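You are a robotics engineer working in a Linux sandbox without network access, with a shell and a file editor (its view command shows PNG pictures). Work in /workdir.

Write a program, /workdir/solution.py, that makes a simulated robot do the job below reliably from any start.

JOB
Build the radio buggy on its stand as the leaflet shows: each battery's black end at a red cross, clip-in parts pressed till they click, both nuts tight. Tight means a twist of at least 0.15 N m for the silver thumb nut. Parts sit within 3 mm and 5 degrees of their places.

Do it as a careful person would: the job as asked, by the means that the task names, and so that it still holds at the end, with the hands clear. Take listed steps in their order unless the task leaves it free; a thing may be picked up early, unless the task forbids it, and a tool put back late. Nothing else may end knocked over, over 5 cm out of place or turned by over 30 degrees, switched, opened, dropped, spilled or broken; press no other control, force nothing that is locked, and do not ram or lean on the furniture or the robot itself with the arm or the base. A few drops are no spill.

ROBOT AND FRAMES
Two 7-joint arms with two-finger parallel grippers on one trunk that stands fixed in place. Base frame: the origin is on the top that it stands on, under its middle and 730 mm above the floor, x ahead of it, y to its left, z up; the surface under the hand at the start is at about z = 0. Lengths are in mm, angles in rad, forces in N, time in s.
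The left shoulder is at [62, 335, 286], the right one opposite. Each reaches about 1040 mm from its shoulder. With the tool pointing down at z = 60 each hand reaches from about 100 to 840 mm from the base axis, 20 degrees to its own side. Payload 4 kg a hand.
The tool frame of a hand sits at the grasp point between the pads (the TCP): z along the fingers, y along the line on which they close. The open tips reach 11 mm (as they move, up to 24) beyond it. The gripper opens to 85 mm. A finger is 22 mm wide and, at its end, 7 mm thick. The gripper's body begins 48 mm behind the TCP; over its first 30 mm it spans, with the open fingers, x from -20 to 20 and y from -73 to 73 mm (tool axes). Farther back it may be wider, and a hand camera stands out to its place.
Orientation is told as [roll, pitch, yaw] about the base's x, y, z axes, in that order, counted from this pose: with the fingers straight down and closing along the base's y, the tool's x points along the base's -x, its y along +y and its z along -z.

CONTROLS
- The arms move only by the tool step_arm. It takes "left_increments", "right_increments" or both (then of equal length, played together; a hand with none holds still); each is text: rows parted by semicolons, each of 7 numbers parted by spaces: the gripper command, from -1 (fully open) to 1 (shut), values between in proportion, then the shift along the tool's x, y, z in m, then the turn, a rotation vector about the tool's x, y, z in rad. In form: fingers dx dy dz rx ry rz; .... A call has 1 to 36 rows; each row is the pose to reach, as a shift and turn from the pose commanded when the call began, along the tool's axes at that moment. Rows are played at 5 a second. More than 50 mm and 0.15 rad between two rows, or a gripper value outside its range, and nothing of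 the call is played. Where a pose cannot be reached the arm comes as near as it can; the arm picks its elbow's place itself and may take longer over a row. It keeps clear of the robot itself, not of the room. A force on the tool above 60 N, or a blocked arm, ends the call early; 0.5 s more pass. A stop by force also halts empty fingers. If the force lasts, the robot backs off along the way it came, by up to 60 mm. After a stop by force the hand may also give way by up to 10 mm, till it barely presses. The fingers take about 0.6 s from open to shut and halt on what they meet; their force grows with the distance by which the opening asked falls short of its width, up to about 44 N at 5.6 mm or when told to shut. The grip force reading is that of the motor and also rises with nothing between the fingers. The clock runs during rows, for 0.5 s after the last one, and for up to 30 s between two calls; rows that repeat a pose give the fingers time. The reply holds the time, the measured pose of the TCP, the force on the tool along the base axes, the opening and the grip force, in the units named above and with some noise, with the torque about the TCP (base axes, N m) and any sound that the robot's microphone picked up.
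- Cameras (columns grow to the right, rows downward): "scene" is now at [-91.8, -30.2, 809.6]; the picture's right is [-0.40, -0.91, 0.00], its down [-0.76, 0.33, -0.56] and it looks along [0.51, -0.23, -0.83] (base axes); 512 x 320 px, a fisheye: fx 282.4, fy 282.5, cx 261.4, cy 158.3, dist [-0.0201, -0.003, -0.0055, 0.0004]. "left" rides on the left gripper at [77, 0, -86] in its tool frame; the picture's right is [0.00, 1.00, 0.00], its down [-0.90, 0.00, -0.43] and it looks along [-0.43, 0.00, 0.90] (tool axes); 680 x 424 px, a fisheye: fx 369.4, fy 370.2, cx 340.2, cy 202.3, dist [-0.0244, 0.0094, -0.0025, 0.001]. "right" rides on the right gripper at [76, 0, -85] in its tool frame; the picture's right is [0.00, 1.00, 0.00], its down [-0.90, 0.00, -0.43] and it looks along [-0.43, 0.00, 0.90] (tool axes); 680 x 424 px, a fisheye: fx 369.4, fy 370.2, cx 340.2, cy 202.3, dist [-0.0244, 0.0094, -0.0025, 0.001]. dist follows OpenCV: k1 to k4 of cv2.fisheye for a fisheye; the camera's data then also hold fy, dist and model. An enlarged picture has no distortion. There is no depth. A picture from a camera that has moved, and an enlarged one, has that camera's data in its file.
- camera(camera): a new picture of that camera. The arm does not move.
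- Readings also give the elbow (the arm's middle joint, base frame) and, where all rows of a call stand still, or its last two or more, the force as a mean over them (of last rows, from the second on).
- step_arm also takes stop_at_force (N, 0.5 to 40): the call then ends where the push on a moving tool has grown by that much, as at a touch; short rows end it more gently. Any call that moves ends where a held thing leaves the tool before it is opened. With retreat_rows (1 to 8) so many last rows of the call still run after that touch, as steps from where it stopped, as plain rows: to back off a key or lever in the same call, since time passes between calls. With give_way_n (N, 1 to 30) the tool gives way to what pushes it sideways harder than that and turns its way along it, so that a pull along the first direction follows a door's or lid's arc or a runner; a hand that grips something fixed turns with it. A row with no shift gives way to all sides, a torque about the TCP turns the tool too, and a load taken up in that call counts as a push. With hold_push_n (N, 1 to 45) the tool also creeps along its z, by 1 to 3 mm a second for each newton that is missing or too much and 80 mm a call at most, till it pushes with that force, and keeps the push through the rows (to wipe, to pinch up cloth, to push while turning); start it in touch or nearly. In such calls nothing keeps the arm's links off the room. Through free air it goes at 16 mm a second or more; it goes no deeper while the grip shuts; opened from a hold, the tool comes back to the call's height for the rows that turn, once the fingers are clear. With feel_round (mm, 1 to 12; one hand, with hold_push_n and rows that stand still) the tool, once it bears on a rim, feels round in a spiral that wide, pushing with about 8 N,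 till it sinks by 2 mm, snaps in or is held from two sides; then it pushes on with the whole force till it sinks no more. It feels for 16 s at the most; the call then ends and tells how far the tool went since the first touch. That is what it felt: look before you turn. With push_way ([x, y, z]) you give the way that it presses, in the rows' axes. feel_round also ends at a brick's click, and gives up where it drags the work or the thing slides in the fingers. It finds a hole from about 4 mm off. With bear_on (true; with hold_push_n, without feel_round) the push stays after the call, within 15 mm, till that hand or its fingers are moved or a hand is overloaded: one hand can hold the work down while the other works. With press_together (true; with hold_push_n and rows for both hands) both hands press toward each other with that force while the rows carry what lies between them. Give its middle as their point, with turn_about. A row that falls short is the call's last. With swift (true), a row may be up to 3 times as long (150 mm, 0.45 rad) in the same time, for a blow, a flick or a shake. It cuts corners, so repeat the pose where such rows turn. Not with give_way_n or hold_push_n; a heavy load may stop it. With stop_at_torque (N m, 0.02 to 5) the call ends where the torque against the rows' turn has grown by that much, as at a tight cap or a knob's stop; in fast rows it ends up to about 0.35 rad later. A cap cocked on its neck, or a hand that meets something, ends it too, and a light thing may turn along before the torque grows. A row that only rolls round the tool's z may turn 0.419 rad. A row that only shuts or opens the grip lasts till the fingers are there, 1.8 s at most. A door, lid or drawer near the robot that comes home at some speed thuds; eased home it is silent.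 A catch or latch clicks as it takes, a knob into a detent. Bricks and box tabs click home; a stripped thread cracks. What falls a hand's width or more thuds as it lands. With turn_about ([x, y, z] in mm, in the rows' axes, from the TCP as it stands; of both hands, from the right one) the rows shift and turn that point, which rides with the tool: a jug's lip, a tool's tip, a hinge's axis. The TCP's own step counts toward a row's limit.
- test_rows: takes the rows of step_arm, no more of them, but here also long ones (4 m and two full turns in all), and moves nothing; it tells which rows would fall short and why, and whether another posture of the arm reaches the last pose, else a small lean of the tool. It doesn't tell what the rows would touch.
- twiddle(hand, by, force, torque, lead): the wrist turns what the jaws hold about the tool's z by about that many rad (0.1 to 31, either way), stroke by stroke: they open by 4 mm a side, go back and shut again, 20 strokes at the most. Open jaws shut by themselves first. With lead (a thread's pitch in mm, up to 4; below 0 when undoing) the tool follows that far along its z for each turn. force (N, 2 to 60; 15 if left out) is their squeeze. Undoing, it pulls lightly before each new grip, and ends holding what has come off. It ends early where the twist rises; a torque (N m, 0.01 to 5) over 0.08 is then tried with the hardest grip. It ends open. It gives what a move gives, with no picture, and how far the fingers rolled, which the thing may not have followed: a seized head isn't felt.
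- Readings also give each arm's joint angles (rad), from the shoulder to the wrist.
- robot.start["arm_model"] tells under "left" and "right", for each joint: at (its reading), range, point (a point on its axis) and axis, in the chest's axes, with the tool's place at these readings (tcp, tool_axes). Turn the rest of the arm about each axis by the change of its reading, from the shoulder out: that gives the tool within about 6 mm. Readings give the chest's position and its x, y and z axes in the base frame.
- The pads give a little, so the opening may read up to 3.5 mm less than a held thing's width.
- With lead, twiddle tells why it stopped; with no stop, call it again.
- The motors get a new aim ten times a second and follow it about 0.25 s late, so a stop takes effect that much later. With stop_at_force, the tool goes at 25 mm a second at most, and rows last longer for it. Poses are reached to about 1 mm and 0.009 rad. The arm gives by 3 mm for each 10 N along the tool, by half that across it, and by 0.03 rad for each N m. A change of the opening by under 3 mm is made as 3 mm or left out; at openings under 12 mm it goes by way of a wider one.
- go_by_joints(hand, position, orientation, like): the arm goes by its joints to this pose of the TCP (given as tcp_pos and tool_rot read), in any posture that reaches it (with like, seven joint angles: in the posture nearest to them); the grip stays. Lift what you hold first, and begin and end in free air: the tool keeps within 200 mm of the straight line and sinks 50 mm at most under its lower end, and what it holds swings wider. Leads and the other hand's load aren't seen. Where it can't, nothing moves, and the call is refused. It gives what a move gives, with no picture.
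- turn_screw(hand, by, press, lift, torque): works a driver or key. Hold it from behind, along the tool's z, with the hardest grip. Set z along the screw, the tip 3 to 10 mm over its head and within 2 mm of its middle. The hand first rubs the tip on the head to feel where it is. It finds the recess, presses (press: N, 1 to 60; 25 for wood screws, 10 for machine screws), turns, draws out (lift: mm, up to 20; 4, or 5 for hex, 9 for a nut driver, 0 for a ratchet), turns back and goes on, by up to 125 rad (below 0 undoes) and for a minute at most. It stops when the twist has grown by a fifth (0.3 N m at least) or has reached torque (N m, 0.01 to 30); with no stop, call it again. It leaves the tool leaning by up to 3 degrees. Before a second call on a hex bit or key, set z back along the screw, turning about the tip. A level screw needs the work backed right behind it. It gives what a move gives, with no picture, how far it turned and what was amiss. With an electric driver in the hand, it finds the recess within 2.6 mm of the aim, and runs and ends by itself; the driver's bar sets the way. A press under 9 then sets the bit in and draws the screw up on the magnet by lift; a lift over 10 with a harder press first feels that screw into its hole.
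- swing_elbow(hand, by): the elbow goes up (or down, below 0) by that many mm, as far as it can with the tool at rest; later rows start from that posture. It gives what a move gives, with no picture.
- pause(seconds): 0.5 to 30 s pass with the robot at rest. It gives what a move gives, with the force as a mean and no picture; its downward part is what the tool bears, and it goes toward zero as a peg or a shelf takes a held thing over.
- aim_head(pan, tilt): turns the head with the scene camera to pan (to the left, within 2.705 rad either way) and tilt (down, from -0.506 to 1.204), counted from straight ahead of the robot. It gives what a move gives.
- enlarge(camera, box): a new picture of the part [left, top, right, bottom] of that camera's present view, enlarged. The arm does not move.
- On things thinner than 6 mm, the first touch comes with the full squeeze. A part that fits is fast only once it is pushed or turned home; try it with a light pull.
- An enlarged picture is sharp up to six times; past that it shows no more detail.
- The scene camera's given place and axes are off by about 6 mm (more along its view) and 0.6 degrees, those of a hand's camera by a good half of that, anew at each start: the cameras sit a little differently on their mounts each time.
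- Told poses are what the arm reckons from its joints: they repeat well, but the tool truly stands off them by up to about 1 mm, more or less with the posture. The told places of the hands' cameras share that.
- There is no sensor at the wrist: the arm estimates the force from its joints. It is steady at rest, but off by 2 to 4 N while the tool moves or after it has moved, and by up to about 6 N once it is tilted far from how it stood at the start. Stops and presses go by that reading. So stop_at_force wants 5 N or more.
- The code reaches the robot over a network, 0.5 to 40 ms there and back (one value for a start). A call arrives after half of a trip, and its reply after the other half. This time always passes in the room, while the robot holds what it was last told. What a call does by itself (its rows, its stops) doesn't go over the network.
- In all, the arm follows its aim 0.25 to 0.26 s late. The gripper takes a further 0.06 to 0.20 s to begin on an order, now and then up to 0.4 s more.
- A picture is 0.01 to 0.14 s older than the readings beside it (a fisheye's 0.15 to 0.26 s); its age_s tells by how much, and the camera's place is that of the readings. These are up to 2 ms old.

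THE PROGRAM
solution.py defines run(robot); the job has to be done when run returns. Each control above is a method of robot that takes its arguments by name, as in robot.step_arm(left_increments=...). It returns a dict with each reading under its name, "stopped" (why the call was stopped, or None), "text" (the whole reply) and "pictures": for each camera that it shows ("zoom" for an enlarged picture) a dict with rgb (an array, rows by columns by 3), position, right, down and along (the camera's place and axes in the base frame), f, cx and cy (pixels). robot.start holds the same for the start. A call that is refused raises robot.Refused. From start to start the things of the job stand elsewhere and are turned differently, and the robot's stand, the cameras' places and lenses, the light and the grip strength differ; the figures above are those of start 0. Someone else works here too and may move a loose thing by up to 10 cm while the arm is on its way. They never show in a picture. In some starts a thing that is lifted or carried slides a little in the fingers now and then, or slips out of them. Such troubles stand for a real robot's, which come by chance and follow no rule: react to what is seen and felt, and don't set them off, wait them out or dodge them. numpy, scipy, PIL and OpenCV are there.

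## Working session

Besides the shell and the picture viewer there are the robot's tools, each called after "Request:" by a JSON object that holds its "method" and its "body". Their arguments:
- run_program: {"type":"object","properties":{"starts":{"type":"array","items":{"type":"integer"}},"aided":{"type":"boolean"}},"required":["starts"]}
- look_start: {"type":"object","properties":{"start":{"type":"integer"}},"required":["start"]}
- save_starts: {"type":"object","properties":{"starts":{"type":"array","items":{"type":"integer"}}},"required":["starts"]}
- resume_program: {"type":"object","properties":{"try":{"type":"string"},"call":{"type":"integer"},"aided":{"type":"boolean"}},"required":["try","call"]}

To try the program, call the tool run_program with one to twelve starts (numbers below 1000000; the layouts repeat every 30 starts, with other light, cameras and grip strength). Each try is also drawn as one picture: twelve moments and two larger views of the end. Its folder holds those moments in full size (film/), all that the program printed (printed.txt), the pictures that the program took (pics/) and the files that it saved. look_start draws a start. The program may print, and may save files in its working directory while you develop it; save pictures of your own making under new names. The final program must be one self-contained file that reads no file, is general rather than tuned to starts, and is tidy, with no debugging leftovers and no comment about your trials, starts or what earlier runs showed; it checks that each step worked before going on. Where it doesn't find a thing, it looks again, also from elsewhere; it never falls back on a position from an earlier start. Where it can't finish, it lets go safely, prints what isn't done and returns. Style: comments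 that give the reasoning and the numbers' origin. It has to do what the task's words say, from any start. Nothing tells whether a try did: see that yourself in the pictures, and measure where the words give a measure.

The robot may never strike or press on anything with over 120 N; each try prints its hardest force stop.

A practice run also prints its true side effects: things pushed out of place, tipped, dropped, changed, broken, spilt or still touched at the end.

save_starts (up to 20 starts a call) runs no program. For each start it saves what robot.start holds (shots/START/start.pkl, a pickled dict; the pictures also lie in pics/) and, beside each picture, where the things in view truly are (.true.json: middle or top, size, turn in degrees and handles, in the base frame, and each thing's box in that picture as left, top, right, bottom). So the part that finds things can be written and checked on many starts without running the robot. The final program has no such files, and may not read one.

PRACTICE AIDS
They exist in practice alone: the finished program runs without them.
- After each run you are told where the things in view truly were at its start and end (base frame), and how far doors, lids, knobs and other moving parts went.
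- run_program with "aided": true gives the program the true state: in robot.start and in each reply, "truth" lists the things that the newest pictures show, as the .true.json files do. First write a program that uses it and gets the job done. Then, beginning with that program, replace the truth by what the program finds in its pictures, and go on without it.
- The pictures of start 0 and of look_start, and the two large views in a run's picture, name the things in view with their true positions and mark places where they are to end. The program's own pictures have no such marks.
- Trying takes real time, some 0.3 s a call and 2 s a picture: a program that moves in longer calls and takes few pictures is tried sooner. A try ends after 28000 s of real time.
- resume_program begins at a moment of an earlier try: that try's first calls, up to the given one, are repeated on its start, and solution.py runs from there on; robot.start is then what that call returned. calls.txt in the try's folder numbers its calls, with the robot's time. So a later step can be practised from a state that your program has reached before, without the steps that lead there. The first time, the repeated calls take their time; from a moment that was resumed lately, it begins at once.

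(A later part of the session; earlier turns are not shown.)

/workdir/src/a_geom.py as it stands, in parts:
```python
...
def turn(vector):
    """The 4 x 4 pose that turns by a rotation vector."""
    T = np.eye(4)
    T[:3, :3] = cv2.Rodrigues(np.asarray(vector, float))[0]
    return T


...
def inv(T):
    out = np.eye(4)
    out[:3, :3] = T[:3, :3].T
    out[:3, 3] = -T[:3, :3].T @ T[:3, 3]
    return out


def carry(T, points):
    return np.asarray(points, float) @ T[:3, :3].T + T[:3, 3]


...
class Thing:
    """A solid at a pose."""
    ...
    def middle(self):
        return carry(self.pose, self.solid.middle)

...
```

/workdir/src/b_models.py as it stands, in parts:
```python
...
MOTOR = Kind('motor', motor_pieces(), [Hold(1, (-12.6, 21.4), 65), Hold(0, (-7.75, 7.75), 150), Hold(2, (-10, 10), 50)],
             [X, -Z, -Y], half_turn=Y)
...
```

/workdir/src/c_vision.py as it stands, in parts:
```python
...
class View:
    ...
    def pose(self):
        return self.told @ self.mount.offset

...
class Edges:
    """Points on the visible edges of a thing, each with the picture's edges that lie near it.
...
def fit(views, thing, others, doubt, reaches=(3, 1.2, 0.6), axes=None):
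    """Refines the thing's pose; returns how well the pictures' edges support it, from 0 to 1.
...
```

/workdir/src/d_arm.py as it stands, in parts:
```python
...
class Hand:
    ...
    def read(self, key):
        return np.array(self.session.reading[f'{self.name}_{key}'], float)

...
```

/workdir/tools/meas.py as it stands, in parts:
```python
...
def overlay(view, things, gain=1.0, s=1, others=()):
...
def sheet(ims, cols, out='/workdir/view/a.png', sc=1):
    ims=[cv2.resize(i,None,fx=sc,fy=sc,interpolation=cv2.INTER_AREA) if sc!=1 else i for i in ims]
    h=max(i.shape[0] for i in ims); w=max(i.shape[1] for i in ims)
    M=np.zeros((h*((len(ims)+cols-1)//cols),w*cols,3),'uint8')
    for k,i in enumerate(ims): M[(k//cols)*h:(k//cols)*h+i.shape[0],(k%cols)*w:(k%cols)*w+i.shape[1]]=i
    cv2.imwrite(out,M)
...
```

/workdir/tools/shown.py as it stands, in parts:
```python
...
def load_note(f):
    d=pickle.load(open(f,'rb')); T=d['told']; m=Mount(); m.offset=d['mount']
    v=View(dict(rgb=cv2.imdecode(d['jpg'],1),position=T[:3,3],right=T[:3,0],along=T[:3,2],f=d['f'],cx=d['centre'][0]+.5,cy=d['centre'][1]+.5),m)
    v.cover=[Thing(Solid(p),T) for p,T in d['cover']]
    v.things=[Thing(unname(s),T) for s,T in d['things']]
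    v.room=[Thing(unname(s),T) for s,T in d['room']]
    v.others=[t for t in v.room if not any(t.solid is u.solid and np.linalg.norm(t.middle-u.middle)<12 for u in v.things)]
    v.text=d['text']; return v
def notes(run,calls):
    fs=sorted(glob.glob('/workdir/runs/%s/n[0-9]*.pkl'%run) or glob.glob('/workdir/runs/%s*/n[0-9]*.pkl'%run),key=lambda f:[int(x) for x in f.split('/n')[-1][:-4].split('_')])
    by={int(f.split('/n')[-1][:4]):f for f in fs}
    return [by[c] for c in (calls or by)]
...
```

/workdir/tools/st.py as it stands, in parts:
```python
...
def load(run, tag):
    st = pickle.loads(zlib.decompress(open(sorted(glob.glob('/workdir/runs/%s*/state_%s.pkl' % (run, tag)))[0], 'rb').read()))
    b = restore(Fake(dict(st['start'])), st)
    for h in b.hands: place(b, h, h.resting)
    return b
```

```bash
cd /workdir; cat src/f_find.py
```

```text
# ---------------------------------------------------------------- finding things

def tones(log):
    """Brightness and two measures of hue, from log colours."""
    return np.stack([log.mean(-1), log[..., 0] - log[..., 1], log[..., 1] - log[..., 2]], -1)


TONES = tones(LOG_COLOURS).astype(np.float32)
TABLE, MAT, MIRROR, SILVER = map(PAINTS.index, ('table', 'mat', 'mirror', 'silver'))

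# Gloss and shade change the strength of a hue far more than its kind; neutral paints take on some of the table's.
HUES = unit(TONES[:, 1:] + 0.15 * TONES[TABLE, 1:]).astype(np.float32)
SPREADS = (np.array([0.08, 0.04]) + np.linalg.norm(TONES[:, 1:], axis=1)[:, None] * (0.24, 0.06)).astype(np.float32)
SPREADS[[TABLE, MAT]] = 0.075, 0.05


def likeness(tone, paint):
    """From 0 to 1, how much each tone looks like the paint (one for all, or one each)."""
    bright, a, b = np.moveaxis(tone - TONES[paint], -1, 0)
    (c, s), (along, across) = HUES[paint].T, SPREADS[paint].T
    hue = ((a * c + b * s) / along) ** 2 + ((a * s - b * c) / across) ** 2
    # Shadows darken more than highlights brighten, and brightness alone rules nothing out.
    shade = (bright / np.where((paint == TABLE) & (bright > 0), 0.45, 0.65)) ** 2
    return np.exp(-0.5 * (hue + np.minimum(shade, 5))).astype(np.float32)


def odds(likely, unlikely):
    """From -1 to 1, how much better one likeness is than another."""
    return np.log((likely + 0.05) / (unlikely + 0.05)) / 3


class TopView:
    """Pictures from one place, laid out in square cells on the table's plane."""

    def __init__(self, views, low, high, step):
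        self.views, self.eye, self.low, self.step = views, views[0].pose[:3, 3], np.array(low[:2], float), step
        xs, ys = (np.arange(a, b, step) for a, b in zip(low[:2], high))
        self.points = np.stack(np.meshgrid(xs, ys, [0], indexing='ij'), -1)[:, :, 0]
        rgb, inside = np.ones(self.points.shape, np.float32), np.zeros(self.points.shape[:2])
        for view in views:
            pixels = view.pixels(self.points)
            depth = np.minimum(pixels, view.size - 1 - pixels).min(-1)
            better = depth > inside
            rgb[better], inside[better] = np.exp(sample(view.log, pixels)[better]) - 6, depth[better]
        self.seen = inside > 0
        # The table is the white card: the commonest colour that is yellowish under any of the room's lights.
        tone = tones(np.log(rgb[self.seen] + 6))
        wooden = rgb[self.seen][(tone[:, 2] > 0.12) & (np.abs(tone[:, 1] - 0.08) < 0.18)]
        if len(wooden) > 0.2 * len(tone):
            grey = wooden.mean(1, keepdims=True)
            views[0].mount.gains = COLOURS['table'] / np.median(wooden / grey, axis=0) / np.percentile(grey, 60)
        self.tone = tones(np.log(rgb * views[0].mount.gains + 6)).astype(np.float32)
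        self.likeness = functools.cache(lambda paint: likeness(self.tone, paint))
        # A green mat covers one end of the table. It differs from the green clamp by its size.
        span = (int(90 / step),) * 2
        mat = cv2.dilate((cv2.blur(self.likeness(MAT) * self.seen, span) > 0.25).astype(np.uint8), np.ones(span))
        self.bare = np.maximum(self.likeness(TABLE), mat * self.likeness(MAT))
        self.ground = self.bare.copy()

    def mask(self, room):
        """Leaves out what robot and furniture hide and what is off the table, with a few millimetres to spare."""
        coarse, screens = self.points[2::5, 2::5], room.screens(self.eye)
        hidden = np.any([thing.cast(self.eye, coarse.reshape(-1, 3) - self.eye)[0] < 1 for thing in screens], axis=0)
        hidden = cv2.dilate(hidden.reshape(coarse.shape[:2]).astype(np.uint8), np.ones((3, 3)))
        self.seen &= cv2.resize(hidden, self.seen.shape[::-1]) == 0
        for view in self.views:
            view.cover = screens
        if room.table is not None:
            places = self.points[..., :2]
            self.seen &= ((places > room.table[0] + 6) & (places < room.table[1] - 6)).all(-1)

    def cells(self, points):
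        """The cells in line with the points and the eye."""
        spread = self.eye[2] / np.maximum(self.eye[2] - points[..., 2:], 0.2 * self.eye[2])
        return np.round((self.eye[:2] + (points[..., :2] - self.eye[:2]) * spread - self.low) / self.step).astype(int)

    def lifted(self, point, z):
        """The point of the same line of sight at another height."""
        return self.eye + (point - self.eye) * (self.eye[2] - z) / (self.eye[2] - point[2])

    def stencil(self, thing):
        """The thing drawn in cells: its first cell, and from there on its paint in each, or -1."""
        spacing = round(0.6 * self.step, 1)
        points = carry(thing.pose, thing.solid.skin(spacing))
        order = np.argsort(points[:, 2])        # along a line of sight, the highest point is the nearest
        cells = self.cells(points[order])
        first = cells.min(0)
        paints = np.full(cells.max(0) - first + 1, -1, np.int8)
        paints[tuple((cells - first).T)] = thing.solid.skin_paints(spacing)[order]
        # On its side, a nut mirrors the ceiling in its rim and the table in its face.
        if abs(thing.pose[2, 2]) < 0.7:
            paints = np.select([paints == MIRROR, paints == SILVER], [SILVER, MIRROR], paints)
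        return first, paints

    def covered(self, thing):
        """The seen cells that the thing covers, its paint in each, and what share of it they are."""
        first, paints = self.stencil(thing)
        cells = np.argwhere(paints >= 0) + first
        paints = paints[paints >= 0]
        shown = self.shows_cells(cells)
        return tuple(cells[shown].T), paints[shown], shown.mean()

    def shows_cells(self, cells):
        within = ((cells >= 0) & (cells < self.seen.shape)).all(-1)
        return within & self.seen[tuple((cells * within[..., None]).T)]

    def explain(self, thing):
        """Makes a known thing part of the background, so that nothing else is seen in it."""
        rays = self.points[::2, ::2] - self.eye
        near = np.linalg.norm(np.cross(unit(rays), thing.middle - self.eye), axis=2) < thing.solid.radius
        if near.any():
            reach, paints = thing.cast(self.eye, rays[near])
            for paint in np.unique(paints[reach < np.inf]):
                area = np.zeros(self.seen.shape, np.uint8)
                area[::2, ::2][near] = (paints == paint) & (reach < np.inf)
                area = cv2.dilate(area, np.ones((5, 5))) > 0
                self.ground[area] = np.maximum(self.ground[area], self.likeness(paint)[area])

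    def judge(self, thing):
        """How well the colours bear the thing out.

        Gives its score in mm2, that as a share of the best possible, the share of the thing that is in sight,
        and the share of a ring round it that nothing accounts for.
        """
        cells, paints, share = self.covered(thing)
        score = odds(likeness(self.tone[cells], paints), self.ground[cells]).sum()
        clear = odds(0.6, likeness(TONES[paints], TABLE)).clip(0).sum()
        first, paints = self.stencil(thing)
        area = np.pad(paints >= 0, 4).astype(np.uint8)
        ring = np.argwhere(cv2.dilate(area, np.ones((7, 7))) > cv2.dilate(area, np.ones((3, 3)))) + first - 4
        strange = self.ground[tuple(ring[self.shows_cells(ring)].T)] < 0.08
        odd = strange.sum()
        return (score - 0.5 * odd) * self.step ** 2, score / (clear + 1), share, odd / (len(strange) + 1)

    def evidence(self, paint, first, shape):
        """For a block of cells, how much each speaks for the paint; nothing where it is not seen."""
        out = np.zeros(shape, np.float32)
        low, high = np.clip([first, first + shape], 0, self.seen.shape)
        block = np.s_[low[0]:high[0], low[1]:high[1]]
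        if (high > low).all():
            a, b = low - first, high - first
            out[a[0]:b[0], a[1]:b[1]] = odds(self.likeness(paint)[block], self.ground[block]) * self.seen[block]
        return out

    def spots(self, solid, least):
        """The middles of unexplained patches in the solid's colours, of at least this area, the largest first."""
        whole = np.zeros(2, int), self.seen.shape
        best = np.max([self.evidence(paint, *whole) for paint in set(solid.paints)], axis=0)
        reach = int(0.8 * solid.radius / self.step)
        area = cv2.boxFilter(cv2.medianBlur(best.clip(0), 3), -1, (2 * reach + 1,) * 2,
                             normalize=False, borderType=cv2.BORDER_CONSTANT)
        area = cv2.GaussianBlur(area, (0, 0), reach / 3) * self.step ** 2
        peaks = (area >= cv2.dilate(area, np.ones((reach + 1,) * 2))) & (area > least)
        return self.points[peaks][np.argsort(-area[peaks])][:10]

    def slid(self, solid, pose, reach):
        """The best place for the solid within reach of the pose, at that height and turn; with its score."""
        first, paints = self.stencil(Thing(solid, pose))
        border = int(reach / self.step) + 1
        scores = sum(cv2.matchTemplate(self.evidence(paint, first - border, np.add(paints.shape, 2 * border)),
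                                       (paints == paint).astype(np.float32), cv2.TM_CCORR)
                     for paint in np.unique(paints[paints >= 0]))
        move = (np.array(np.unravel_index(scores.argmax(), scores.shape)) - border) * self.step
        return scores.max(), shift(*move * (1 - carry(pose, solid.middle)[2] / self.eye[2]), 0) @ pose

    def match(self, solid, lyings, spot, level=0, keep=1):
        """The likeliest few distinct poses for the solid near the spot, lying on a surface of this height."""
        found = []
        for lying in lyings:
            middle = carry(lying, solid.middle)
            at = self.lifted(spot, level + middle[2]) - middle
            found.append(self.slid(solid, shift(at) @ lying, 0.6 * solid.radius + 6))
        found.sort(key=lambda item: -item[0])
        chosen = []
        for score, pose in found:
            new = all(apart(pose, other)[1] > 0.6 or pose[2, :3] @ other[2, :3] < 0.98 for other in chosen)
            if len(chosen) < keep and score > 0.7 * found[0][0] and new:
                middle = shift(carry(pose, solid.middle))
                turns = (middle @ turn(Z * yaw) @ inv(middle) @ pose for yaw in (0, -0.05, 0.05, -0.1, 0.1))
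                finer = [self.slid(solid, near, 4 * self.step) for near in turns]
                chosen.append(max(finer, key=lambda item: item[0])[1])
        return chosen

    def fixture(self, solid, yaws, height=0, spots=None):
        """The best match for a large thing that stands upright, or None."""
        lyings = [shift(height * Z) @ turn(Z * yaw) for yaw in yaws]
        spots = self.spots(solid, 1500)[:4] if spots is None else spots
        found = [Thing(solid, pose) for spot in spots for pose in self.match(solid, lyings, spot, keep=2)]
        found = [thing for thing in found if self.judge(thing)[1] > 0.3]

        def merit(thing):
            support = fit(self.views, thing, [], (5, 5, 0.05, 0.0005, 0.0005, 0.03), (2 * self.step + 2, 2.5, 1.2))
            score, _, _, strange = self.judge(thing)
            return score * ((support + 0.3) * (1 - strange)) ** 2

        return max(found, key=merit, default=None)


def find_room(room, views):
    """Finds table, walls, leaflet, chassis and racks in the head's pictures."""
    del room.furniture[1:]
    room.table = None
    top = TopView(views, (-300, -900), (900, 900), 3)
    top.mask(room)
    patches = cv2.morphologyEx((top.bare * top.seen > 0.5).astype(np.uint8), cv2.MORPH_OPEN, np.ones((9, 9)))
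    bare = top.points[patches > 0, :2]
    room.table = bare.min(0), bare.max(0)
    # The leaflet faces the robot. Its pictures must not be taken for things, so it comes first; and its
    # printed lines would mislead a fit by edges, so it goes by colour alone.
    coarse = TopView(views, *room.table, 6)
    coarse.mask(room)
    lyings = [turn(Z * yaw) for yaw in np.arange(-0.8, 0.81, 0.2)]
    found = [Thing(LEAFLET, pose) for spot in coarse.spots(LEAFLET, 1500)[:4]
             for pose in coarse.match(LEAFLET, lyings, spot)]
    room.furniture += sorted(found, key=lambda thing: coarse.judge(thing)[0] * coarse.judge(thing)[1] ** 2)[-1:]
    top.mask(room)
    found = []
    for solid, height in ((CHASSIS, DECK), (BATTERY_RACK, 0), (AERIAL_RACK, 0)):
        found.append(top.fixture(solid, STEPS, height))
        if found[-1] is not None:
            top.explain(found[-1])
    room.chassis, room.racks = found[0], list(filter(None, found[1:]))
    # The table stands in a corner. From 780 mm along the back wall, a window sill juts 65 mm out of it.
    # What is far behind the robot has not been seen, so that counts as a wall too.
    back, left = room.table[1]
    room.furniture += [Thing(Solid([box(*spans, 'robot')]), np.eye(4)) for spans in (
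        ((-400, 1000), (left, left + 300), (0, 1200)), ((back, back + 300), (-1200, 1200), (0, 1200)),
        ((back - 65, back + 300), (-1200, left - 780), (165, 275)), ((-800, -450), (-1200, 1200), (0, 1200)))]


def top_view(room, view, point, reach):
    """A hand's picture of the table within reach of the point."""
    top = TopView([view], point - reach, point + reach, round(max(0.8, reach / 170), 1))
    top.mask(room)
    return top


def lying_doubt(part, shift_, turn_):
    """How a part that lies on a level surface may be off."""
    spins = part.kind.round_about is not None and abs(part.pose[2, :3] @ part.kind.round_about) > 0.9
    return shift_, shift_, 0.3, 0.004, 0.004, 0.001 if spins else turn_


def find_parts(top, room, wanted, guesses):
    """Parts of the wanted kinds in the view. The clearest match comes first; nothing else is seen in its place."""
    wanted, matches, found = list(wanted), [], []
    for kind in dict.fromkeys(wanted):
        for spot in top.spots(kind.solid, 60):
            level = room.level(top.lifted(spot, 20))
            matches += [Part(kind, pose) for pose in top.match(kind.solid, kind.lyings, spot, level, keep=5)]
    matches = [part for part in matches if top.judge(part)[1] > 0.15] + list(guesses)
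    for part in matches:
        part.support = fit(top.views, part, room.things, lying_doubt(part, 2, 0.05), (3, 1.5, 0.8))
    while True:
        judged = [(*top.judge(part), part) for part in matches if part.kind in wanted]
        if DBG: print(*['%s s%.0f q%.2f v%.2f r%.2f E%.2f %s' % (p.kind.name, a, b, c, d, p.support, p.middle.round()) for a, b, c, d, p in judged], '', sep='\n')  #DEV
        # Colours and edges have both to agree, and most of it has to be in sight with nothing odd round it.
        judged = [(max(score, 50) * part.support ** 3 * (1.3 if part.rests_like(part.kind.rests[0]) else 1), part)
                  for score, quality, share, strange, part in judged
                  if (quality > 0.2 and score > 100 or part in guesses) and part.support > part.kind.least_support
                  and (share > 0.6 or score > 2500) and strange < 0.45]
        if not judged:
            return found
        best = max(judged, key=lambda item: item[0])[1]
        best.info = *top.judge(best), best.support  #DEV
        matches = [part for _, part in judged if not part.overlaps(best)]
        wanted.remove(best.kind)
        top.explain(best)
        found.append(best)


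def examine(room, top, wanted, guesses=()):
    """Brings the room's list of loose parts up to date with the view; returns those found in it."""
    # Upright in its rack, the aerial shows too little of itself to be found by its colours.
    guesses = [*guesses, *(Part(AERIAL, rack.pose @ shift(12 * Z)) for rack in room.racks if rack.solid is AERIAL_RACK)]
    # A part that is only half in sight keeps the pose that it has; the others have to be found anew.
    guesses += [part for part in room.parts if top.covered(part)[2] > 0.75]
    room.parts = [part for part in room.parts if part not in guesses]
    for thing in room.things:
        top.explain(thing)
    found = find_parts(top, room, wanted, [part for part in guesses if not any(map(part.overlaps, room.parts))])
    room.parts = [part for part in room.parts if not any(part.overlaps(other) for other in found)] + found
    return found


class Evidence:
    """How well poses of a part account for the colours in a picture, beyond what is known to be there."""

    def __init__(self, view, part, others):
        # Some 2000 points stand for the part; the picture is taken in cells so large that these leave no holes.
        spacing = round(np.sqrt(len(part.solid.skin(2)) / 500), 1)
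        self.view, self.points, self.paints = view, part.solid.skin(spacing), part.solid.skin_paints(spacing)
        self.step = 1.2 * spacing * view.f / np.linalg.norm(part.middle - view.pose[:3, 3])
        pixels = np.stack(np.meshgrid(*(np.arange(0, size, self.step) for size in view.size), indexing='ij'), -1)
        depth, paints = (a.reshape(pixels.shape[:2]) for a in view.cast([*others, *view.cover], pixels.reshape(-1, 2)))
        self.depth = np.minimum(depth, view.pose[2, 3] / np.maximum(-view.rays(pixels)[..., 2], 1e-3)) + spacing
        tone = tones(np.log((np.exp(sample(view.log, pixels)) - 6) * view.mount.gains + 6))
        ground = np.max([likeness(tone, paint) * cv2.dilate((paints == paint).astype(np.uint8), np.ones((3, 3)))
                         for paint in np.unique(paints)] + [likeness(tone, MAT)], axis=0)
        self.odds = np.array([odds(likeness(tone, paint), ground) for paint in range(len(PAINTS))])

    def score(self, pose):
        local = carry(inv(self.view.pose) @ pose, self.points)
        order = np.argsort(-local[:, 2])        # the nearest point is drawn last
        cells = np.round((self.view.centre + self.view.f * local[order, :2] / local[order, 2:]) / self.step).astype(int)
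        within = ((cells >= 0) & (cells < self.depth.shape)).all(1)
        order, (u, v), drawn = order[within], cells[within].T, np.zeros(self.depth.shape, np.float32)
        drawn[u, v] = self.odds[self.paints[order], u, v] * (local[order, 2] < self.depth[u, v])
        return drawn.sum()


def agreed(views, thing, others):
    """How well the edges in all views support a pose. Each view may be off by the millimetre that the arm is."""
    doubt = 0.5, 0.5, 0.5, 0.003, 0.003, 0.003
    return np.mean([fit([view], Thing(thing.solid, thing.pose), others, doubt, (1.5, 0.7)) for view in views])


def lies_level(part, views, others):
    """Whether all views bear out that the part lies level, as it was taken to; if so, they refine its pose."""
    others = [thing for thing in others if thing is not part]
    level = Thing(part.solid, part.pose)
    fit(views, level, others, lying_doubt(part, 2, 0.05))
    if min(agreed([view], level, others) for view in views) < 0.82:
        return False
    part.pose = level.pose
    return True


def settle(part, views, others):
    """Finds how a part lies that may lean on something or have fallen: roughly by its colours, then by its edges."""
    dice, solid, centred = np.random.default_rng(0), part.solid, shift(part.solid.middle)
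    evidence = [Evidence(view, part, others) for view in views]

    def score(pose):
        return sum(one.score(pose) for one in evidence)

    def climb(pose, sizes):
        """Random nudges of these sizes in mm, of which those are kept that do good."""
        best = score(pose)
        for size in sizes:
            twist = dice.normal(0, size, 6) * np.repeat((1, 1.5 / solid.radius), 3) * (dice.random(6) < 0.5)
            tried = nudged(pose @ centred, twist) @ inv(centred)
            better = score(tried)
            if better > best:
                best, pose = better, tried
        return best, pose

    seeds = [shift(part.middle - carry(lying, solid.middle)) @ lying for lying in part.kind.lyings]
    rough = sorted((climb(seed, np.linspace(12, 4, 50)) for seed in (part.pose, *seeds)), key=lambda item: -item[0])
    fine = [climb(pose, np.geomspace(6, 0.5, 250))[1] for _, pose in rough[:12]]
    found = [Thing(solid, pose) for pose in (part.pose, *fine)]
    supports = []
    for thing in found:
        fit(views, thing, others, (3, 3, 3, 0.1, 0.1, 0.1), (4, 2, 1))
        # It can neither hover nor lie inside anything.
        skin = carry(thing.pose, solid.skin(2))
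        nearest = min(skin[:, 2].min(), *(other.clearance(skin).min() for other in others))
        supports.append(agreed(views, thing, others) - 0.05 * max(0, abs(nearest) - 1.5))
    scores = np.array([score(thing.pose) for thing in found])
    best = np.argmax(supports + 0.5 * scores / np.abs(scores).max())
    if DBG: print(*['%.2f %4.0f %s %s' % (a, b, t.middle, t.pose[2, :3]) for a, b, t in zip(supports, scores, found)], best, sep='\n')  #DEV
    part.pose, part.support = found[best].pose, supports[best]
```

```bash
cd /workdir; grep -l "no click" runs/*/printed.txt runs/*/log.txt; cat tools/meas.py | head -40; cat > /tmp/roll1.py <<'E'
exec(open('/workdir/tools/shown.py').read().split("if __name__")[0])
run='044_start41'
ims=[]
for f in notes(run,[122,124,126,132,137,141,153]):
    v=load_note(f)
    m=[t for t in v.things if t.solid is MOTOR.solid][0]
    out=[]
    for a in np.radians(np.arange(0,180,15)):
        t=Thing(m.solid,m.pose@turn(Y*a))
        s=fit([v],t,v.others,(1,1,1,0.003,0.003,0.003),(3,1.5,0.6))
        out.append(s)
        if round(np.degrees(a)) in (0,90): ims.append(overlay(v,[t],others=v.others))
    print(v.text[:20],m.middle.round(1),m.pose[2,:3].round(2),np.round(out,2))
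sheet(ims[2:8],3,sc=.7)
E
OMP_NUM_THREADS=1 python3 /tmp/roll1.py
```

```text
import sys, json, glob, pickle
import numpy as np, cv2
np.set_printoptions(suppress=True, precision=2, linewidth=200)
exec(''.join(open(f).read() for f in sorted(glob.glob('/workdir/src/[a-y]_*.py')))); import time
def load(f, mount=None):
    p=json.load(open(f[:-4]+'.json')); p['rgb']=cv2.imread(f)[...,::-1].copy()
    v=View(p,mount); v.name=f; v.meta=p; return v
def overlay(view, things, gain=1.0, s=1, others=()):
    im=np.clip(255*(view.rgb[...,::-1]/255.*gain)**0.75,0,255).astype('uint8')
    im=cv2.resize(im,None,fx=s,fy=s,interpolation=cv2.INTER_CUBIC)
    for t in things:
        e=Edges(view,t,[o for o in [*things,*others] if o is not t],1,count=1500)
        if not e.count: continue
        m,w=e.match(np.zeros(e.count),0.3)
        for p,ww in zip(e.pixels,w):
            x,y=np.round((p+0.5)*s-0.5).astype(int)
            if 0<=y<im.shape[0] and 0<=x<im.shape[1]: im[y,x]=(0,255,0) if ww>0.5 else (255,0,255)
    return im
def sheet(ims, cols, out='/workdir/view/a.png', sc=1):
    ims=[cv2.resize(i,None,fx=sc,fy=sc,interpolation=cv2.INTER_AREA) if sc!=1 else i for i in ims]
    h=max(i.shape[0] for i in ims); w=max(i.shape[1] for i in ims)
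    M=np.zeros((h*((len(ims)+cols-1)//cols),w*cols,3),'uint8')
    for k,i in enumerate(ims): M[(k//cols)*h:(k//cols)*h+i.shape[0],(k%cols)*w:(k%cols)*w+i.shape[1]]=i
    cv2.imwrite(out,M)
def bundle(items, mounts=(), reaches=(3,1.5,1,0.6,0.6), psig=1.0, vsig=0.0, lens=0.01, verbose=True):
    """items: list of dict(build, params, pose, views, doubt); fits params, poses, mounts (+ per view shift)"""
    for it in items: it.setdefault('p0',dict(it['params'])); it.setdefault('pose0',it['pose'].copy())
    views=list({id(v):v for it in items for v in it['views']}.values())
    for v in views: v.told0=getattr(v,'told0',v.told.copy())
    for rnd,reach in enumerate(reaches):
        n=7*len(mounts)+3*len(views); idx=[]
        for it in items: idx.append(n); n+=6+len(it['params'])
        sig=np.ones(n); pull=np.zeros(n); terms=[]
        for k,m in enumerate(mounts):
            sig[7*k:7*k+7]=[5,5,8,.01,.01,.01,lens]; pull[7*k:7*k+7]=-np.r_[m.offset[:3,3],rotvec(m.offset),m.lens-1]
        for k,v in enumerate(views):
            o=7*len(mounts)+3*k; sig[o:o+3]=max(vsig,1e-3); pull[o:o+3]=v.told0[:3,3]-v.told[:3,3]
        for it,i in zip(items,idx):
            P=it['params']; solid=Solid(it['build'](**P)); th=Thing(solid,it['pose']); it['thing']=th
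            dV=[np.vstack([c for c,_ in it['build'](**{**P,k:P[k]+1e-3})])-solid.corners for k in P]
search [203.47 -26.2 [162.9  -9.4   7.8] [-1. -0.  0.] [0.77 0.7  0.67 0.73 0.73 0.71 0.76 0.79 0.75 0.74 0.73 0.73]
study motor(161,-9,9 [161.8  -9.    9.9] [-0.  0.  1.] [0.89 0.87 0.83 0.85 0.81 0.82 0.87 0.83 0.83 0.85 0.84 0.76]
study+ [161.8  -9.    9.9] [-0.  0.  1.] [0.89 0.88 0.86 0.88 0.89 0.91 0.96 0.93 0.8  0.73 0.75 0.86]
approach 0.91 1.89 0 [163.8  -8.8   8.4] [ 0. -0. -1.] [0.92 0.93 0.93 0.91 0.91 0.91 0.94 0.95 0.92 0.94 0.85 0.91]
in hand [0.89 0.94 0 [164.6  -8.6  49.2] [ 0. -0. -1.] [0.94 0.95 0.91 0.9  0.9  0.91 0.95 0.94 0.93 0.78 0.8  0.93]
buggy 0.83 [-0.14  0 [307.3  16.2  57. ] [-0. -0. -1.] [0.85 0.87 0.85 0.86 0.86 0.87 0.92 0.91 0.87 0.75 0.77 0.83]
placed 0.95 [-0.83   [308.2  16.9  45.8] [-0.   -0.01  1.  ] [0.95 0.96 0.95 0.94 0.94 0.93 0.96 0.95 0.95 0.93 0.9  0.91]
```

```bash
cd /workdir; nproc; cat > /tmp/roll2.py <<'E'
exec(open('/workdir/tools/shown.py').read().split("if __name__")[0])
from multiprocessing import Pool
def crease(v,t):
    e=Edges(v,t,v.others,1,count=800)
    if e.count<10: return np.nan,0,np.nan
    loc=carry(inv(t.pose),e.points)
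    m=(e.paints[:,0]==e.paints[:,1])&(np.abs(np.abs(loc[:,0])-7.75)<0.1)&(np.abs(np.abs(loc[:,2])-6.32)<0.1)&(loc[:,1]<11.5)&(loc[:,1]>-12)
    if m.sum()<5: return np.nan,0,np.nan
    blur=np.maximum(0.4,1.2*e.pixel_size)[:,None]
    found=(e.trust*np.exp(-0.5*(e.offsets/blur)**2)).max(1)/0.6
    red=m&(loc[:,1]<-8.4)
    return found[m].mean(),m.sum(),found[red].mean() if red.any() else np.nan
def job(f):
    try:
        d=pickle.load(open(f,'rb'))
        if not d['text'].startswith(('approach','inspect motor','in hand','placed','study')): return
        if not any(isinstance(s,str) and 'MOTOR' in s for s,_ in d['things']): return
        v=load_note(f)
    except Exception as e: return
    m=[t for t in v.things if t.solid is MOTOR.solid][0]
    v.others=v.others+[t for t in v.things if t is not m]
    out=[]
    for a in (0,np.pi/2):
        t=Thing(m.solid,m.pose@turn(Y*a))
        s=fit([v],t,v.others,(1,1,1,0.003,0.003,0.003),(3,1.5,0.6))
        out+=[s,*crease(v,t)]
    return f[14:],v.text.split()[0],abs(m.pose[2,2]),m.middle[2],*out
fs=[f for f in sorted(glob.glob('/workdir/runs/0[34][0-9]_*/n[0-9]*.pkl')) if int(f.split('/n')[-1][:4])<330]
print(len(fs))
with Pool(4) as p: R=[r for r in p.map(job,fs,20) if r]
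pickle.dump(R,open('/tmp/roll2.pkl','wb'))
for kind in ('inspect','approach','in','placed'):
    A=np.array([r[2:] for r in R if r[1]==kind]); 
    print(kind,len(A))
    for name,d in (('support',A[:,2]-A[:,6]),('crease',A[:,3]-A[:,7]),('red',A[:,5]-A[:,9])):
        print('  ',name,np.isnan(d).sum(),np.nanpercentile(d,[0,2,5,10,25,50,75,100]))
E
time OMP_NUM_THREADS=1 python3 /tmp/roll2.py
```

```text
2
3285
inspect 57
   support 0 [-0.03 -0.02 -0.02 -0.02  0.02  0.06  0.11  0.3 ]
   crease 49 [0.25 0.26 0.26 0.27 0.33 0.46 0.51 0.86]
   red 49 [0.   0.01 0.03 0.06 0.2  0.36 0.52 0.63]
approach 149
   support 0 [-0.05 -0.03 -0.02 -0.01  0.    0.01  0.02  0.28]
   crease 11 [-0.62 -0.13  0.09  0.2   0.46  0.6   0.63  0.78]
   red 11 [-0.52 -0.2  -0.01  0.12  0.33  0.51  0.58  0.77]
in 163
   support 0 [-0.07 -0.05  0.01  0.02  0.05  0.08  0.14  0.38]
   crease 21 [-0.81 -0.63 -0.02  0.15  0.41  0.57  0.7   0.89]
   red 21 [-0.63 -0.49 -0.11  0.1   0.22  0.42  0.6   0.84]
placed 59
   support 0 [-0.06 -0.03 -0.02 -0.01  0.01  0.07  0.08  0.2 ]
   crease 1 [-0.62 -0.58 -0.39 -0.35  0.2   0.39  0.53  0.8 ]
   red 1 [-0.63 -0.58 -0.48 -0.42 -0.05  0.22  0.49  0.74]
real	0m38.442s
user	1m13.169s
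sys	0m1.446s
```

```bash
cd /workdir; cat > /tmp/roll3.py <<'E'
import pickle,numpy as np
np.set_printoptions(suppress=True,precision=2,linewidth=200)
R=pickle.load(open('/tmp/roll2.pkl','rb'))
for r in R:
    if r[1] in('approach','in','placed','inspect') and r[5]-r[9]<0.15: print(r[0],r[1],np.array(r[2:]))
print()
for r in R:
    if r[1] in('approach',) and np.isnan(r[5]-r[9]): print(r[0],r[1],np.array(r[2:]))
E
python3 /tmp/roll3.py
```

```text
030_start1/n0139_35.pkl approach [ 0.    6.8   0.98  0.93 47.    0.93  0.92  0.79 94.    0.73]
034_start10/n0106_30.pkl approach [ 0.    7.82  0.97  0.31 47.    0.72  0.96  0.22 47.    0.31]
035_start18/n0121_31.pkl placed [ 1.   47.89  0.75  0.35 47.    0.11  0.81  0.46 71.    0.21]
035_start47/n0198_42.pkl in [ 1.   57.06  0.93  0.65 65.    0.75  0.78  0.67 35.    0.72]
037_start38/n0111_26.pkl in [ 0.   47.77  0.95  0.93 47.    0.85  0.69  0.8  94.    0.8 ]
037_start47/n0128_27.pkl approach [ 0.    7.75  0.03  0.01 94.    0.01  0.03  0.01 47.    0.02]
040_start3/n0252_111.pkl in [ 0.   48.05  0.97  0.96 47.    0.9   0.67  0.81 94.    0.83]
041_start12/n0080_21.pkl approach [ 1.    9.42  0.93  0.19 47.    0.23  0.95  0.69 93.    0.75]
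041_start12/n0085_22.pkl in [ 1.   49.23  0.92  0.31 47.    0.44  0.98  0.96 47.    0.97]
041_start12/n0088_23.pkl in [ 1.   56.35  0.88  0.33 40.    0.32  0.94  0.92 47.    0.95]
041_start12/n0093_25.pkl in [ 1.   45.78  0.87  0.14 35.    0.39  0.94  0.95 34.    0.95]
041_start12/n0100_28.pkl placed [ 1.   46.05  0.92  0.19 35.    0.32  0.91  0.42 87.    0.57]
041_start12/n0106_30.pkl placed [ 1.   46.38  0.94  0.34 47.    0.22  0.95  0.66 94.    0.8 ]
041_start12/n0112_32.pkl placed [ 1.   45.83  0.9   0.21 38.    0.27  0.93  0.83 57.    0.74]
041_start12/n0118_34.pkl placed [ 1.   46.22  0.94  0.26 37.    0.26  0.95  0.86 57.    0.82]
042_start16/n0111_24.pkl in [ 0.   48.1   0.93  0.91 46.    0.97  0.62  0.79 94.    0.65]
043_start31/n0176_46.pkl placed [ 1.   45.72  0.94  0.06 47.    0.1   0.9   0.26 94.    0.27]
043_start31/n0184_48.pkl placed [ 1.   45.47  0.85  0.07 47.    0.13  0.77  0.45 94.    0.6 ]
043_start31/n0189_50.pkl placed [ 1.   45.56  0.85  0.25 47.    0.12  0.75  0.3  74.    0.25]
043_start31/n0194_52.pkl placed [ 1.   45.39  0.86  0.12 47.    0.1   0.75  0.32 76.    0.21]
043_start32/n0102_24.pkl approach [ 0.    7.75  0.03  0.02 94.    0.02  0.02  0.02 47.    0.04]
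043_start41/n0106_26.pkl approach [ 0.    7.78  0.97  0.91 47.    0.8   0.89  0.82 94.    0.72]
043_start77/n0165_30.pkl in [ 1.   57.33  0.94  0.61 65.    0.72  0.88  0.51 36.    0.73]
044_start41/n0109_26.pkl approach [ 0.    7.63  0.97  0.89 47.    0.78  0.92  0.84 94.    0.78]
044_start41/n0132_32.pkl approach [ 1.    8.4   0.92  0.28 46.    0.5   0.94  0.9  94.    0.7 ]
044_start41/n0137_33.pkl in [ 1.   49.24  0.94  0.26 46.    0.54  0.95  0.96 47.    0.95]
044_start41/n0141_34.pkl in [ 1.   57.03  0.85  0.22 46.    0.55  0.92  0.76 47.    0.94]
044_start41/n0146_36.pkl in [ 1.   45.58  0.9   0.19 46.    0.49  0.93  0.81 47.    0.98]
044_start41/n0153_39.pkl placed [ 1.   45.85  0.95  0.25 47.    0.36  0.96  0.7  94.    0.81]
044_start41/n0159_41.pkl placed [ 1.   46.36  0.95  0.25 47.    0.43  0.94  0.59 94.    0.84]
044_start41/n0165_43.pkl placed [ 1.   46.03  0.96  0.21 47.    0.26  0.95  0.58 94.    0.89]
044_start41/n0171_45.pkl placed [ 1.   46.57  0.95  0.25 47.    0.62  0.94  0.6  81.    0.93]
044_start77/n0246_45.pkl approach [ 1.   10.36  0.95  0.11 47.    0.15  0.87  0.59 93.    0.5 ]
044_start77/n0251_46.pkl in [ 1.   49.59  0.92  0.08 47.    0.15  0.9   0.25 47.    0.26]
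044_start77/n0263_53.pkl in [ 1.   53.26  0.94  0.89 47.    0.95  0.83  0.79 94.    0.8 ]
044_start77/n0270_56.pkl placed [ 1.   45.7   0.95  0.51 47.    0.97  0.75  0.61 94.    0.69]

030_start1/n0121_32.pkl approach [ 0.    8.07  0.91  0.9  94.    0.78  0.68   nan  0.     nan]
032_start1/n0070_18.pkl approach [ 0.    7.91  0.91  0.91 94.    0.8   0.74   nan  0.     nan]
034_start4/n0080_22.pkl approach [ 0.    7.75  0.93  0.97 94.    0.9   0.72   nan  0.     nan]
035_start40/n0098_25.pkl approach [ 0.    7.82  0.93  0.66 94.    0.48  0.7    nan  0.     nan]
041_start9/n0080_20.pkl approach [ 0.    7.73  0.96  0.91 94.    0.97  0.73   nan  0.     nan]
043_start31/n0083_22.pkl approach [ 0.    7.74  0.92  0.91 94.    0.81  0.79   nan  0.     nan]
043_start32/n0083_21.pkl approach [ 0.    7.72  0.91  0.98 94.    0.98  0.8    nan  0.     nan]
043_start32/n0114_30.pkl approach [ 0.    6.37  0.92  0.95 94.    0.95  0.74   nan  0.     nan]
043_start41/n0088_23.pkl approach [ 0.    7.7   0.93  0.8  94.    0.68  0.71   nan  0.     nan]
044_start41/n0091_23.pkl approach [ 0.    7.82  0.92  0.79 94.    0.65  0.71   nan  0.     nan]
044_start77/n0223_39.pkl approach [ 0.94  9.58  0.97   nan  0.     nan  0.69  0.62 94.    0.37]
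```

```bash
cd /workdir; cat src/z_main.py; cat tools/main_fault.py | head -60; for f in runs/0[34]*/log.txt; do awk -v f=$f '/^CHECKPOINT/{s=$2} /pressed 40/{n[s]++} END{for(k in n) print f, "step",k, n[k]}' $f; done
```

```text
def run(robot):
    builder = Builder(robot)
    try:
        builder.prepare()
        while builder.steps:
            builder.do_next()
    except Exception as trouble:    # whatever it is, the hands still have to let go and get clear
        print(f'Stopped: {trouble}. Not fitted: {", ".join(kind.name for kind in builder.wanted)}.')
    else:
        print('The buggy is built.', *builder.doubts, sep='\n')
    try:
        builder.recover()
        builder.lookout.park()
    except (Trouble, robot.Refused) as trouble:
        print(f'The arms could not be parked: {trouble}.')

class Faulty(Builder):
    drops = {}
    def put_in(self, plan, step):
        k = 15 - len(self.steps)
        if self.drops.get(k):
            self.drops[k] -= 1
            dice = np.random.default_rng(int(abs(self.room.chassis.pose[0, 3]) * 1000) + DEV.calls)
            goal = plan.goal
            for _ in range(8):
                off = self.room.chassis.pose[:3, :3] @ (dice.uniform(-45, 45), dice.uniform(-30, 30), 0)
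                plan.goal = nudged(goal, np.r_[off, 0, 0, dice.uniform(-0.5, 0.5)])
                h = step.entry + 22 - step.let_go
                while h < 120 and self.room.chassis.clearance(carry(shift(h * Z) @ plan.goal, plan.part.solid.skin(4))).min() < 12: h += 5
                try: self.carry_over(plan, h + 10); break
                except Trouble: pass
            hand = plan.hand
            note('DROP', step.kind.name, (hand.pose @ inv(plan.grip))[:3, 3])
            hand.set_gap(max(hand.gap, plan.hold.width) + 14); self.session.call('pause', seconds=1)
            hand.slide(shift(30 * Z) @ hand.pose); hand.set_gap(0)
            self.check_held(plan)
        return Builder.put_in(self, plan, step)

def run(robot):
    try:
        if STATE is None:
            b = Builder(Counting(robot)); DEV.room = b.room
            b.prepare()
            note('parts', len(b.room.parts))
            checkpoint(b, '0')
        else:
            b = restore(robot, STATE)
        b.__class__ = Faulty
        dice = np.random.default_rng(int(abs(b.room.chassis.pose[0, 3]) * 1000))
        b.drops = DROPS(dice); log('DROPS %s' % b.drops)
        for _ in range(COUNT):
            if b.steps:
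                try: b.do_next()
                except (Trouble, Hopeless) as e:
                    log('TROUBLE GIVEN UP %s %s' % (b.steps[0].kind.name, e)); print('GIVEN UP', b.steps[0].kind.name)
                    if b.steps[0].kind in (BODY, NUT) or 15 - len(b.steps) < 5: raise
                    b.recover(); b.lost = None; del b.steps[0]
                checkpoint(b, str(15 - len(b.steps)))
        if COUNT and not b.steps: b.lookout.park(); print('built')
    except Exception:
        log(traceback.format_exc()); print(traceback.format_exc()[-150:])
def DROPS(dice): return {int(dice.choice([2, 4, 4])): 1, 10: 1, 14: 1}
runs/035_start18/log.txt step 0 1
runs/041_start12/log.txt step 0 2
runs/043_start31/log.txt step 0 2
runs/043_start77/log.txt step 8 2
runs/044_start41/log.txt step 0 2
```

```bash
cd /workdir; for r in 041_start12 043_start31; do echo $r; awk '/CHECKPOINT 1/{exit} /CHECKPOINT 0/{p=1} p{print}' runs/$r/log.txt | grep -v -E "went (left|right)|calibrate" | sed -e 's/  */ /g; s/\[ /[/g; s/ \]/]/g' | cut -c1-150 | tail -60; echo; done; grep -h "motor" runs/041_start12/log.txt | head -4 | cut -c1-250
```

```text
041_start12
CHECKPOINT 0 call 75 cpu 106 mem 402
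 77 264.7 inspect motor motor(381,294,9)0.89
 77 264.7 plan motor left 0.29 True 0.00 0.01 1
 80 291.0 approach 0.93 0.49 0.02 3.09
 83 295.8 grasp False 33.80 34.00 [0.12 -0.49 0.19] [-0.8 0.5 0.9]
 85 297.0 in hand [0.76 0.91 0.94 0.95] [-1.02 -0.1 0.69] [-0.05 0.11 -0.01]
 88 305.3 in hand [0.87 0.89 0.91 0.91] [0. 0. 0.] [-0. -0. -0.]
 88 305.3 buggy 0.80 [-0.66 0.08 0.16] -0.34
 88 305.3 line up [-0.2 -0.69 11.3] [0.13 0.03 0.13]
 90 308.4 down False [0.3 -0.19 0.8] [-2.2 2.3 6.7]
 91 311.0 pushed [1. -1.29 -2.3] [-2.8 6.3 27.]
 93 311.9 in hand [0.7 0.86 0.86 0.79] [-1.34 0. -2.55] [0.17 -0.03 -0.16]
 93 311.9 buggy 0.76 [-1.29 0.06 0.32] -0.24
 93 311.9 line up [-0.29 0.32 0.57] [0.03 -0.55 0.59]
 95 315.1 <step_arm> stopped in row 5 (left hand): the force on the tool changed by as much as was asked; the commanded pose now lies on the row's lin
 95 315.1 down True [0.21 -0.18 0.67] [-1.1 -0.1 2.5]
 96 332.2 <step_arm> the left tool went since the first touch: [-0.5, -0.6, -0.5]
 96 332.2 felt round [-0.29 -0.78 -0.23] [8. -7. 2.2]
 100 336.4 buggy 0.81 [-0.7 0.86 -0.04] 0.28
 100 336.4 placed 0.93 [0.38 0.03 -0.12] 0.95 1.20
 104 343.9 pressed 27 [0.72 -2.3 -2.68] [-3.4 5.4 27.8]
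 106 345.1 buggy 0.83 [-1.07 0.4 0.19] 0.14
 106 345.1 placed 0.94 [0.37 0.16 -0.05] 0.96 1.20
 110 351.9 pressed 40 [0.72 -0.8 -2.88] [-5.6 9. 41.1]
 112 353.0 buggy 0.84 [-0.68 0.4 -0.07] 0.04
 112 353.0 placed 0.93 [0.45 0.24 -0.34] 0.95 1.20
 116 359.9 pressed 40 [0.32 -0.7 -2.68] [-8.2 10.3 40.9]
 118 361.0 buggy 0.85 [-0.22 0.63 0.13] -0.11
 118 361.0 placed 0.95 [0.44 0.23 -0.17] 0.96 1.20

043_start31
CHECKPOINT 0 call 77 cpu 127 mem 414
DROPS {3: 1, 0: 1, 14: 1}
 80 291.6 inspect motor motor(236,430,7)0.97
 80 291.6 plan motor left 5.35 False 0.26 0.26 2
 83 329.3 approach 0.91 0.96 0.01 1.50
 86 333.8 grasp False 20.00 20 [-0.15 -0.59 -0.26] [2.6 0.3 1.2]
 88 335.0 in hand [0.91 0.95 0.96 0.96] [-0.61 -0.17 -0.06] [0.17 0.09 -0.]
 93 343.0 in hand [0.96 0.96 0.96 0.96] [0. 0. 0.] [-0. 0. -0.]
 97 348.3 plan motor right 3.12 True 0.79 0.79 1
 103 365.1 approach 0.96 0.98 0.01 1.81
 106 370.2 grasp False 33.90 34.00 [0.15 -0.29 -0.22] [-1.4 0.2 -2.3]
 108 371.3 in hand [0.85 0.98 0.93 0.98] [-0.07 0.47 -0.47] [0.08 0.01 -0.32]
 110 380.9 DROP motor [316.27 27.78 106.9]
 114 386.4 TROUBLE motor it has slipped out
 121 402.9 search [319.55 37.84 0.] 848 battery(451,176,17)0.88
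 121 402.9 study motor(323,-2,42)0.00
 123 412.4 study+
 125 416.0 study+
 127 421.9 study+
 127 421.9 settle motor(316,0,47)0.95 [110.21 110.19 29.38]
 129 438.6 inspect motor motor(317,0,47)0.96
 129 438.6 study motor(317,0,47)0.96
 131 448.3 study+
 131 448.3 settle level motor(317,0,46)0.96
 131 448.3 plan motor left 6.18 False 0.01 0.52 2
 134 469.4 approach 0.97 0.51 0.01 1.03
 137 473.9 grasp False 20.00 20 [-0.24 0.35 0.18] [1.5 0.1 2.8]
 139 475.0 in hand [0.94 0.98 0.99 0.99] [0.53 -0.25 -1.01] [0.03 -0.33 0.22]
 142 478.9 in hand [0.99 0.99 0.99 0.99] [0. 0. 0.] [-0. 0. 0.]
 146 484.2 plan motor right 3.11 True 0.79 0.79 1
 152 502.9 approach 0.98 0.58 0.01 1.33
 155 507.4 grasp False 33.90 34.00 [0.32 -0.05 0.04] [-1.8 -1.8 -0.3]
 157 508.5 in hand [0.7 0.98 0.98 0.98] [-0.58 0.47 -0.21] [0.09 0.08 -0.23]
REFUSED go_by_joints it found no way there; nothing moved {'hand': 'right', 'position': array([305.74, 48.45, 139.78]), 'orientation': array([-0.01, 0
 164 522.1 in hand [0.95 0.96 0.96 0.96] [0. 0. 0.] [-0. -0. -0.]
 164 522.1 buggy 0.74 [0.08 1.07 -0.39] -0.12
 164 522.1 line up [-0.99 -0.37 12.1] [-0.1 0.07 0.2]
 166 525.2 down False [-0.29 0.53 0.6] [-1.3 0. 4.9]
 167 527.7 pushed [-0.19 1.03 -0.] [-2.9 -4.4 26.2]
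 169 528.6 in hand [0.93 0.93 0.93 0.93] [0. 0. 0.] [0. 0. -0.]
 169 528.6 buggy 0.76 [0.11 1. 0.11] 0.33
 169 528.6 line up [-0.05 0.15 0.12] [0.27 -0.28 -0.57]
 171 531.4 down False [0.15 0.55 0.12] [-0.5 0.3 4.3]
 172 534.0 pushed [0.35 1.05 -0.58] [-1.3 -2.9 27.1]
 176 538.4 buggy 0.83 [-0.19 1.11 -0.18] -0.04
 176 538.4 placed 0.95 [0.07 0.33 -0.54] 0.96 1.20
 181 549.9 <step_arm> stopped in row 8 (right hand): the force on the tool changed by as much as was asked; the commanded pose now lies on the row's l
 182 552.4 pressed 27 [0.21 3.36 -0.14] [-4.8 -2.4 27.2]
 184 553.5 buggy 0.83 [-0.25 0.46 0.12] 0.04
 184 553.5 placed 0.87 [-0.51 0.3 -1.13] 0.93 1.20
 186 557.1 <step_arm> stopped in row 8 (right hand): the force on the tool changed by as much as was asked; the commanded pose now lies on the row's l
 187 559.6 pressed 40 [0.61 3.06 -0.24] [-7.8 -6.4 39.4]
 189 560.7 buggy 0.84 [-0.23 0.44 0.16] -0.07
 189 560.7 placed 0.87 [-0.34 0.38 -1.07] 0.93 1.20
 191 564.0 <step_arm> stopped in row 7 (right hand): the force on the tool changed by as much as was asked; the commanded pose now lies on the row's l
 192 566.5 pressed 40 [0.71 2.96 -0.34] [-8.2 -6.5 40.7]
 194 567.7 buggy 0.83 [0.2 0.48 0.14] -0.23
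 194 567.7 placed 0.87 [-0.47 0.48 -1.22] 0.92 1.20

  74  255.7  search [505.06 219.48   0.  ] 255 battery(457,215,5)0.88 battery(533,120,6)0.86 motor(383,293,7)0.89
  77  264.7  inspect motor motor(381,294,9)0.89
  77  264.7  plan motor left 0.29 True 0.00 0.01 1
```

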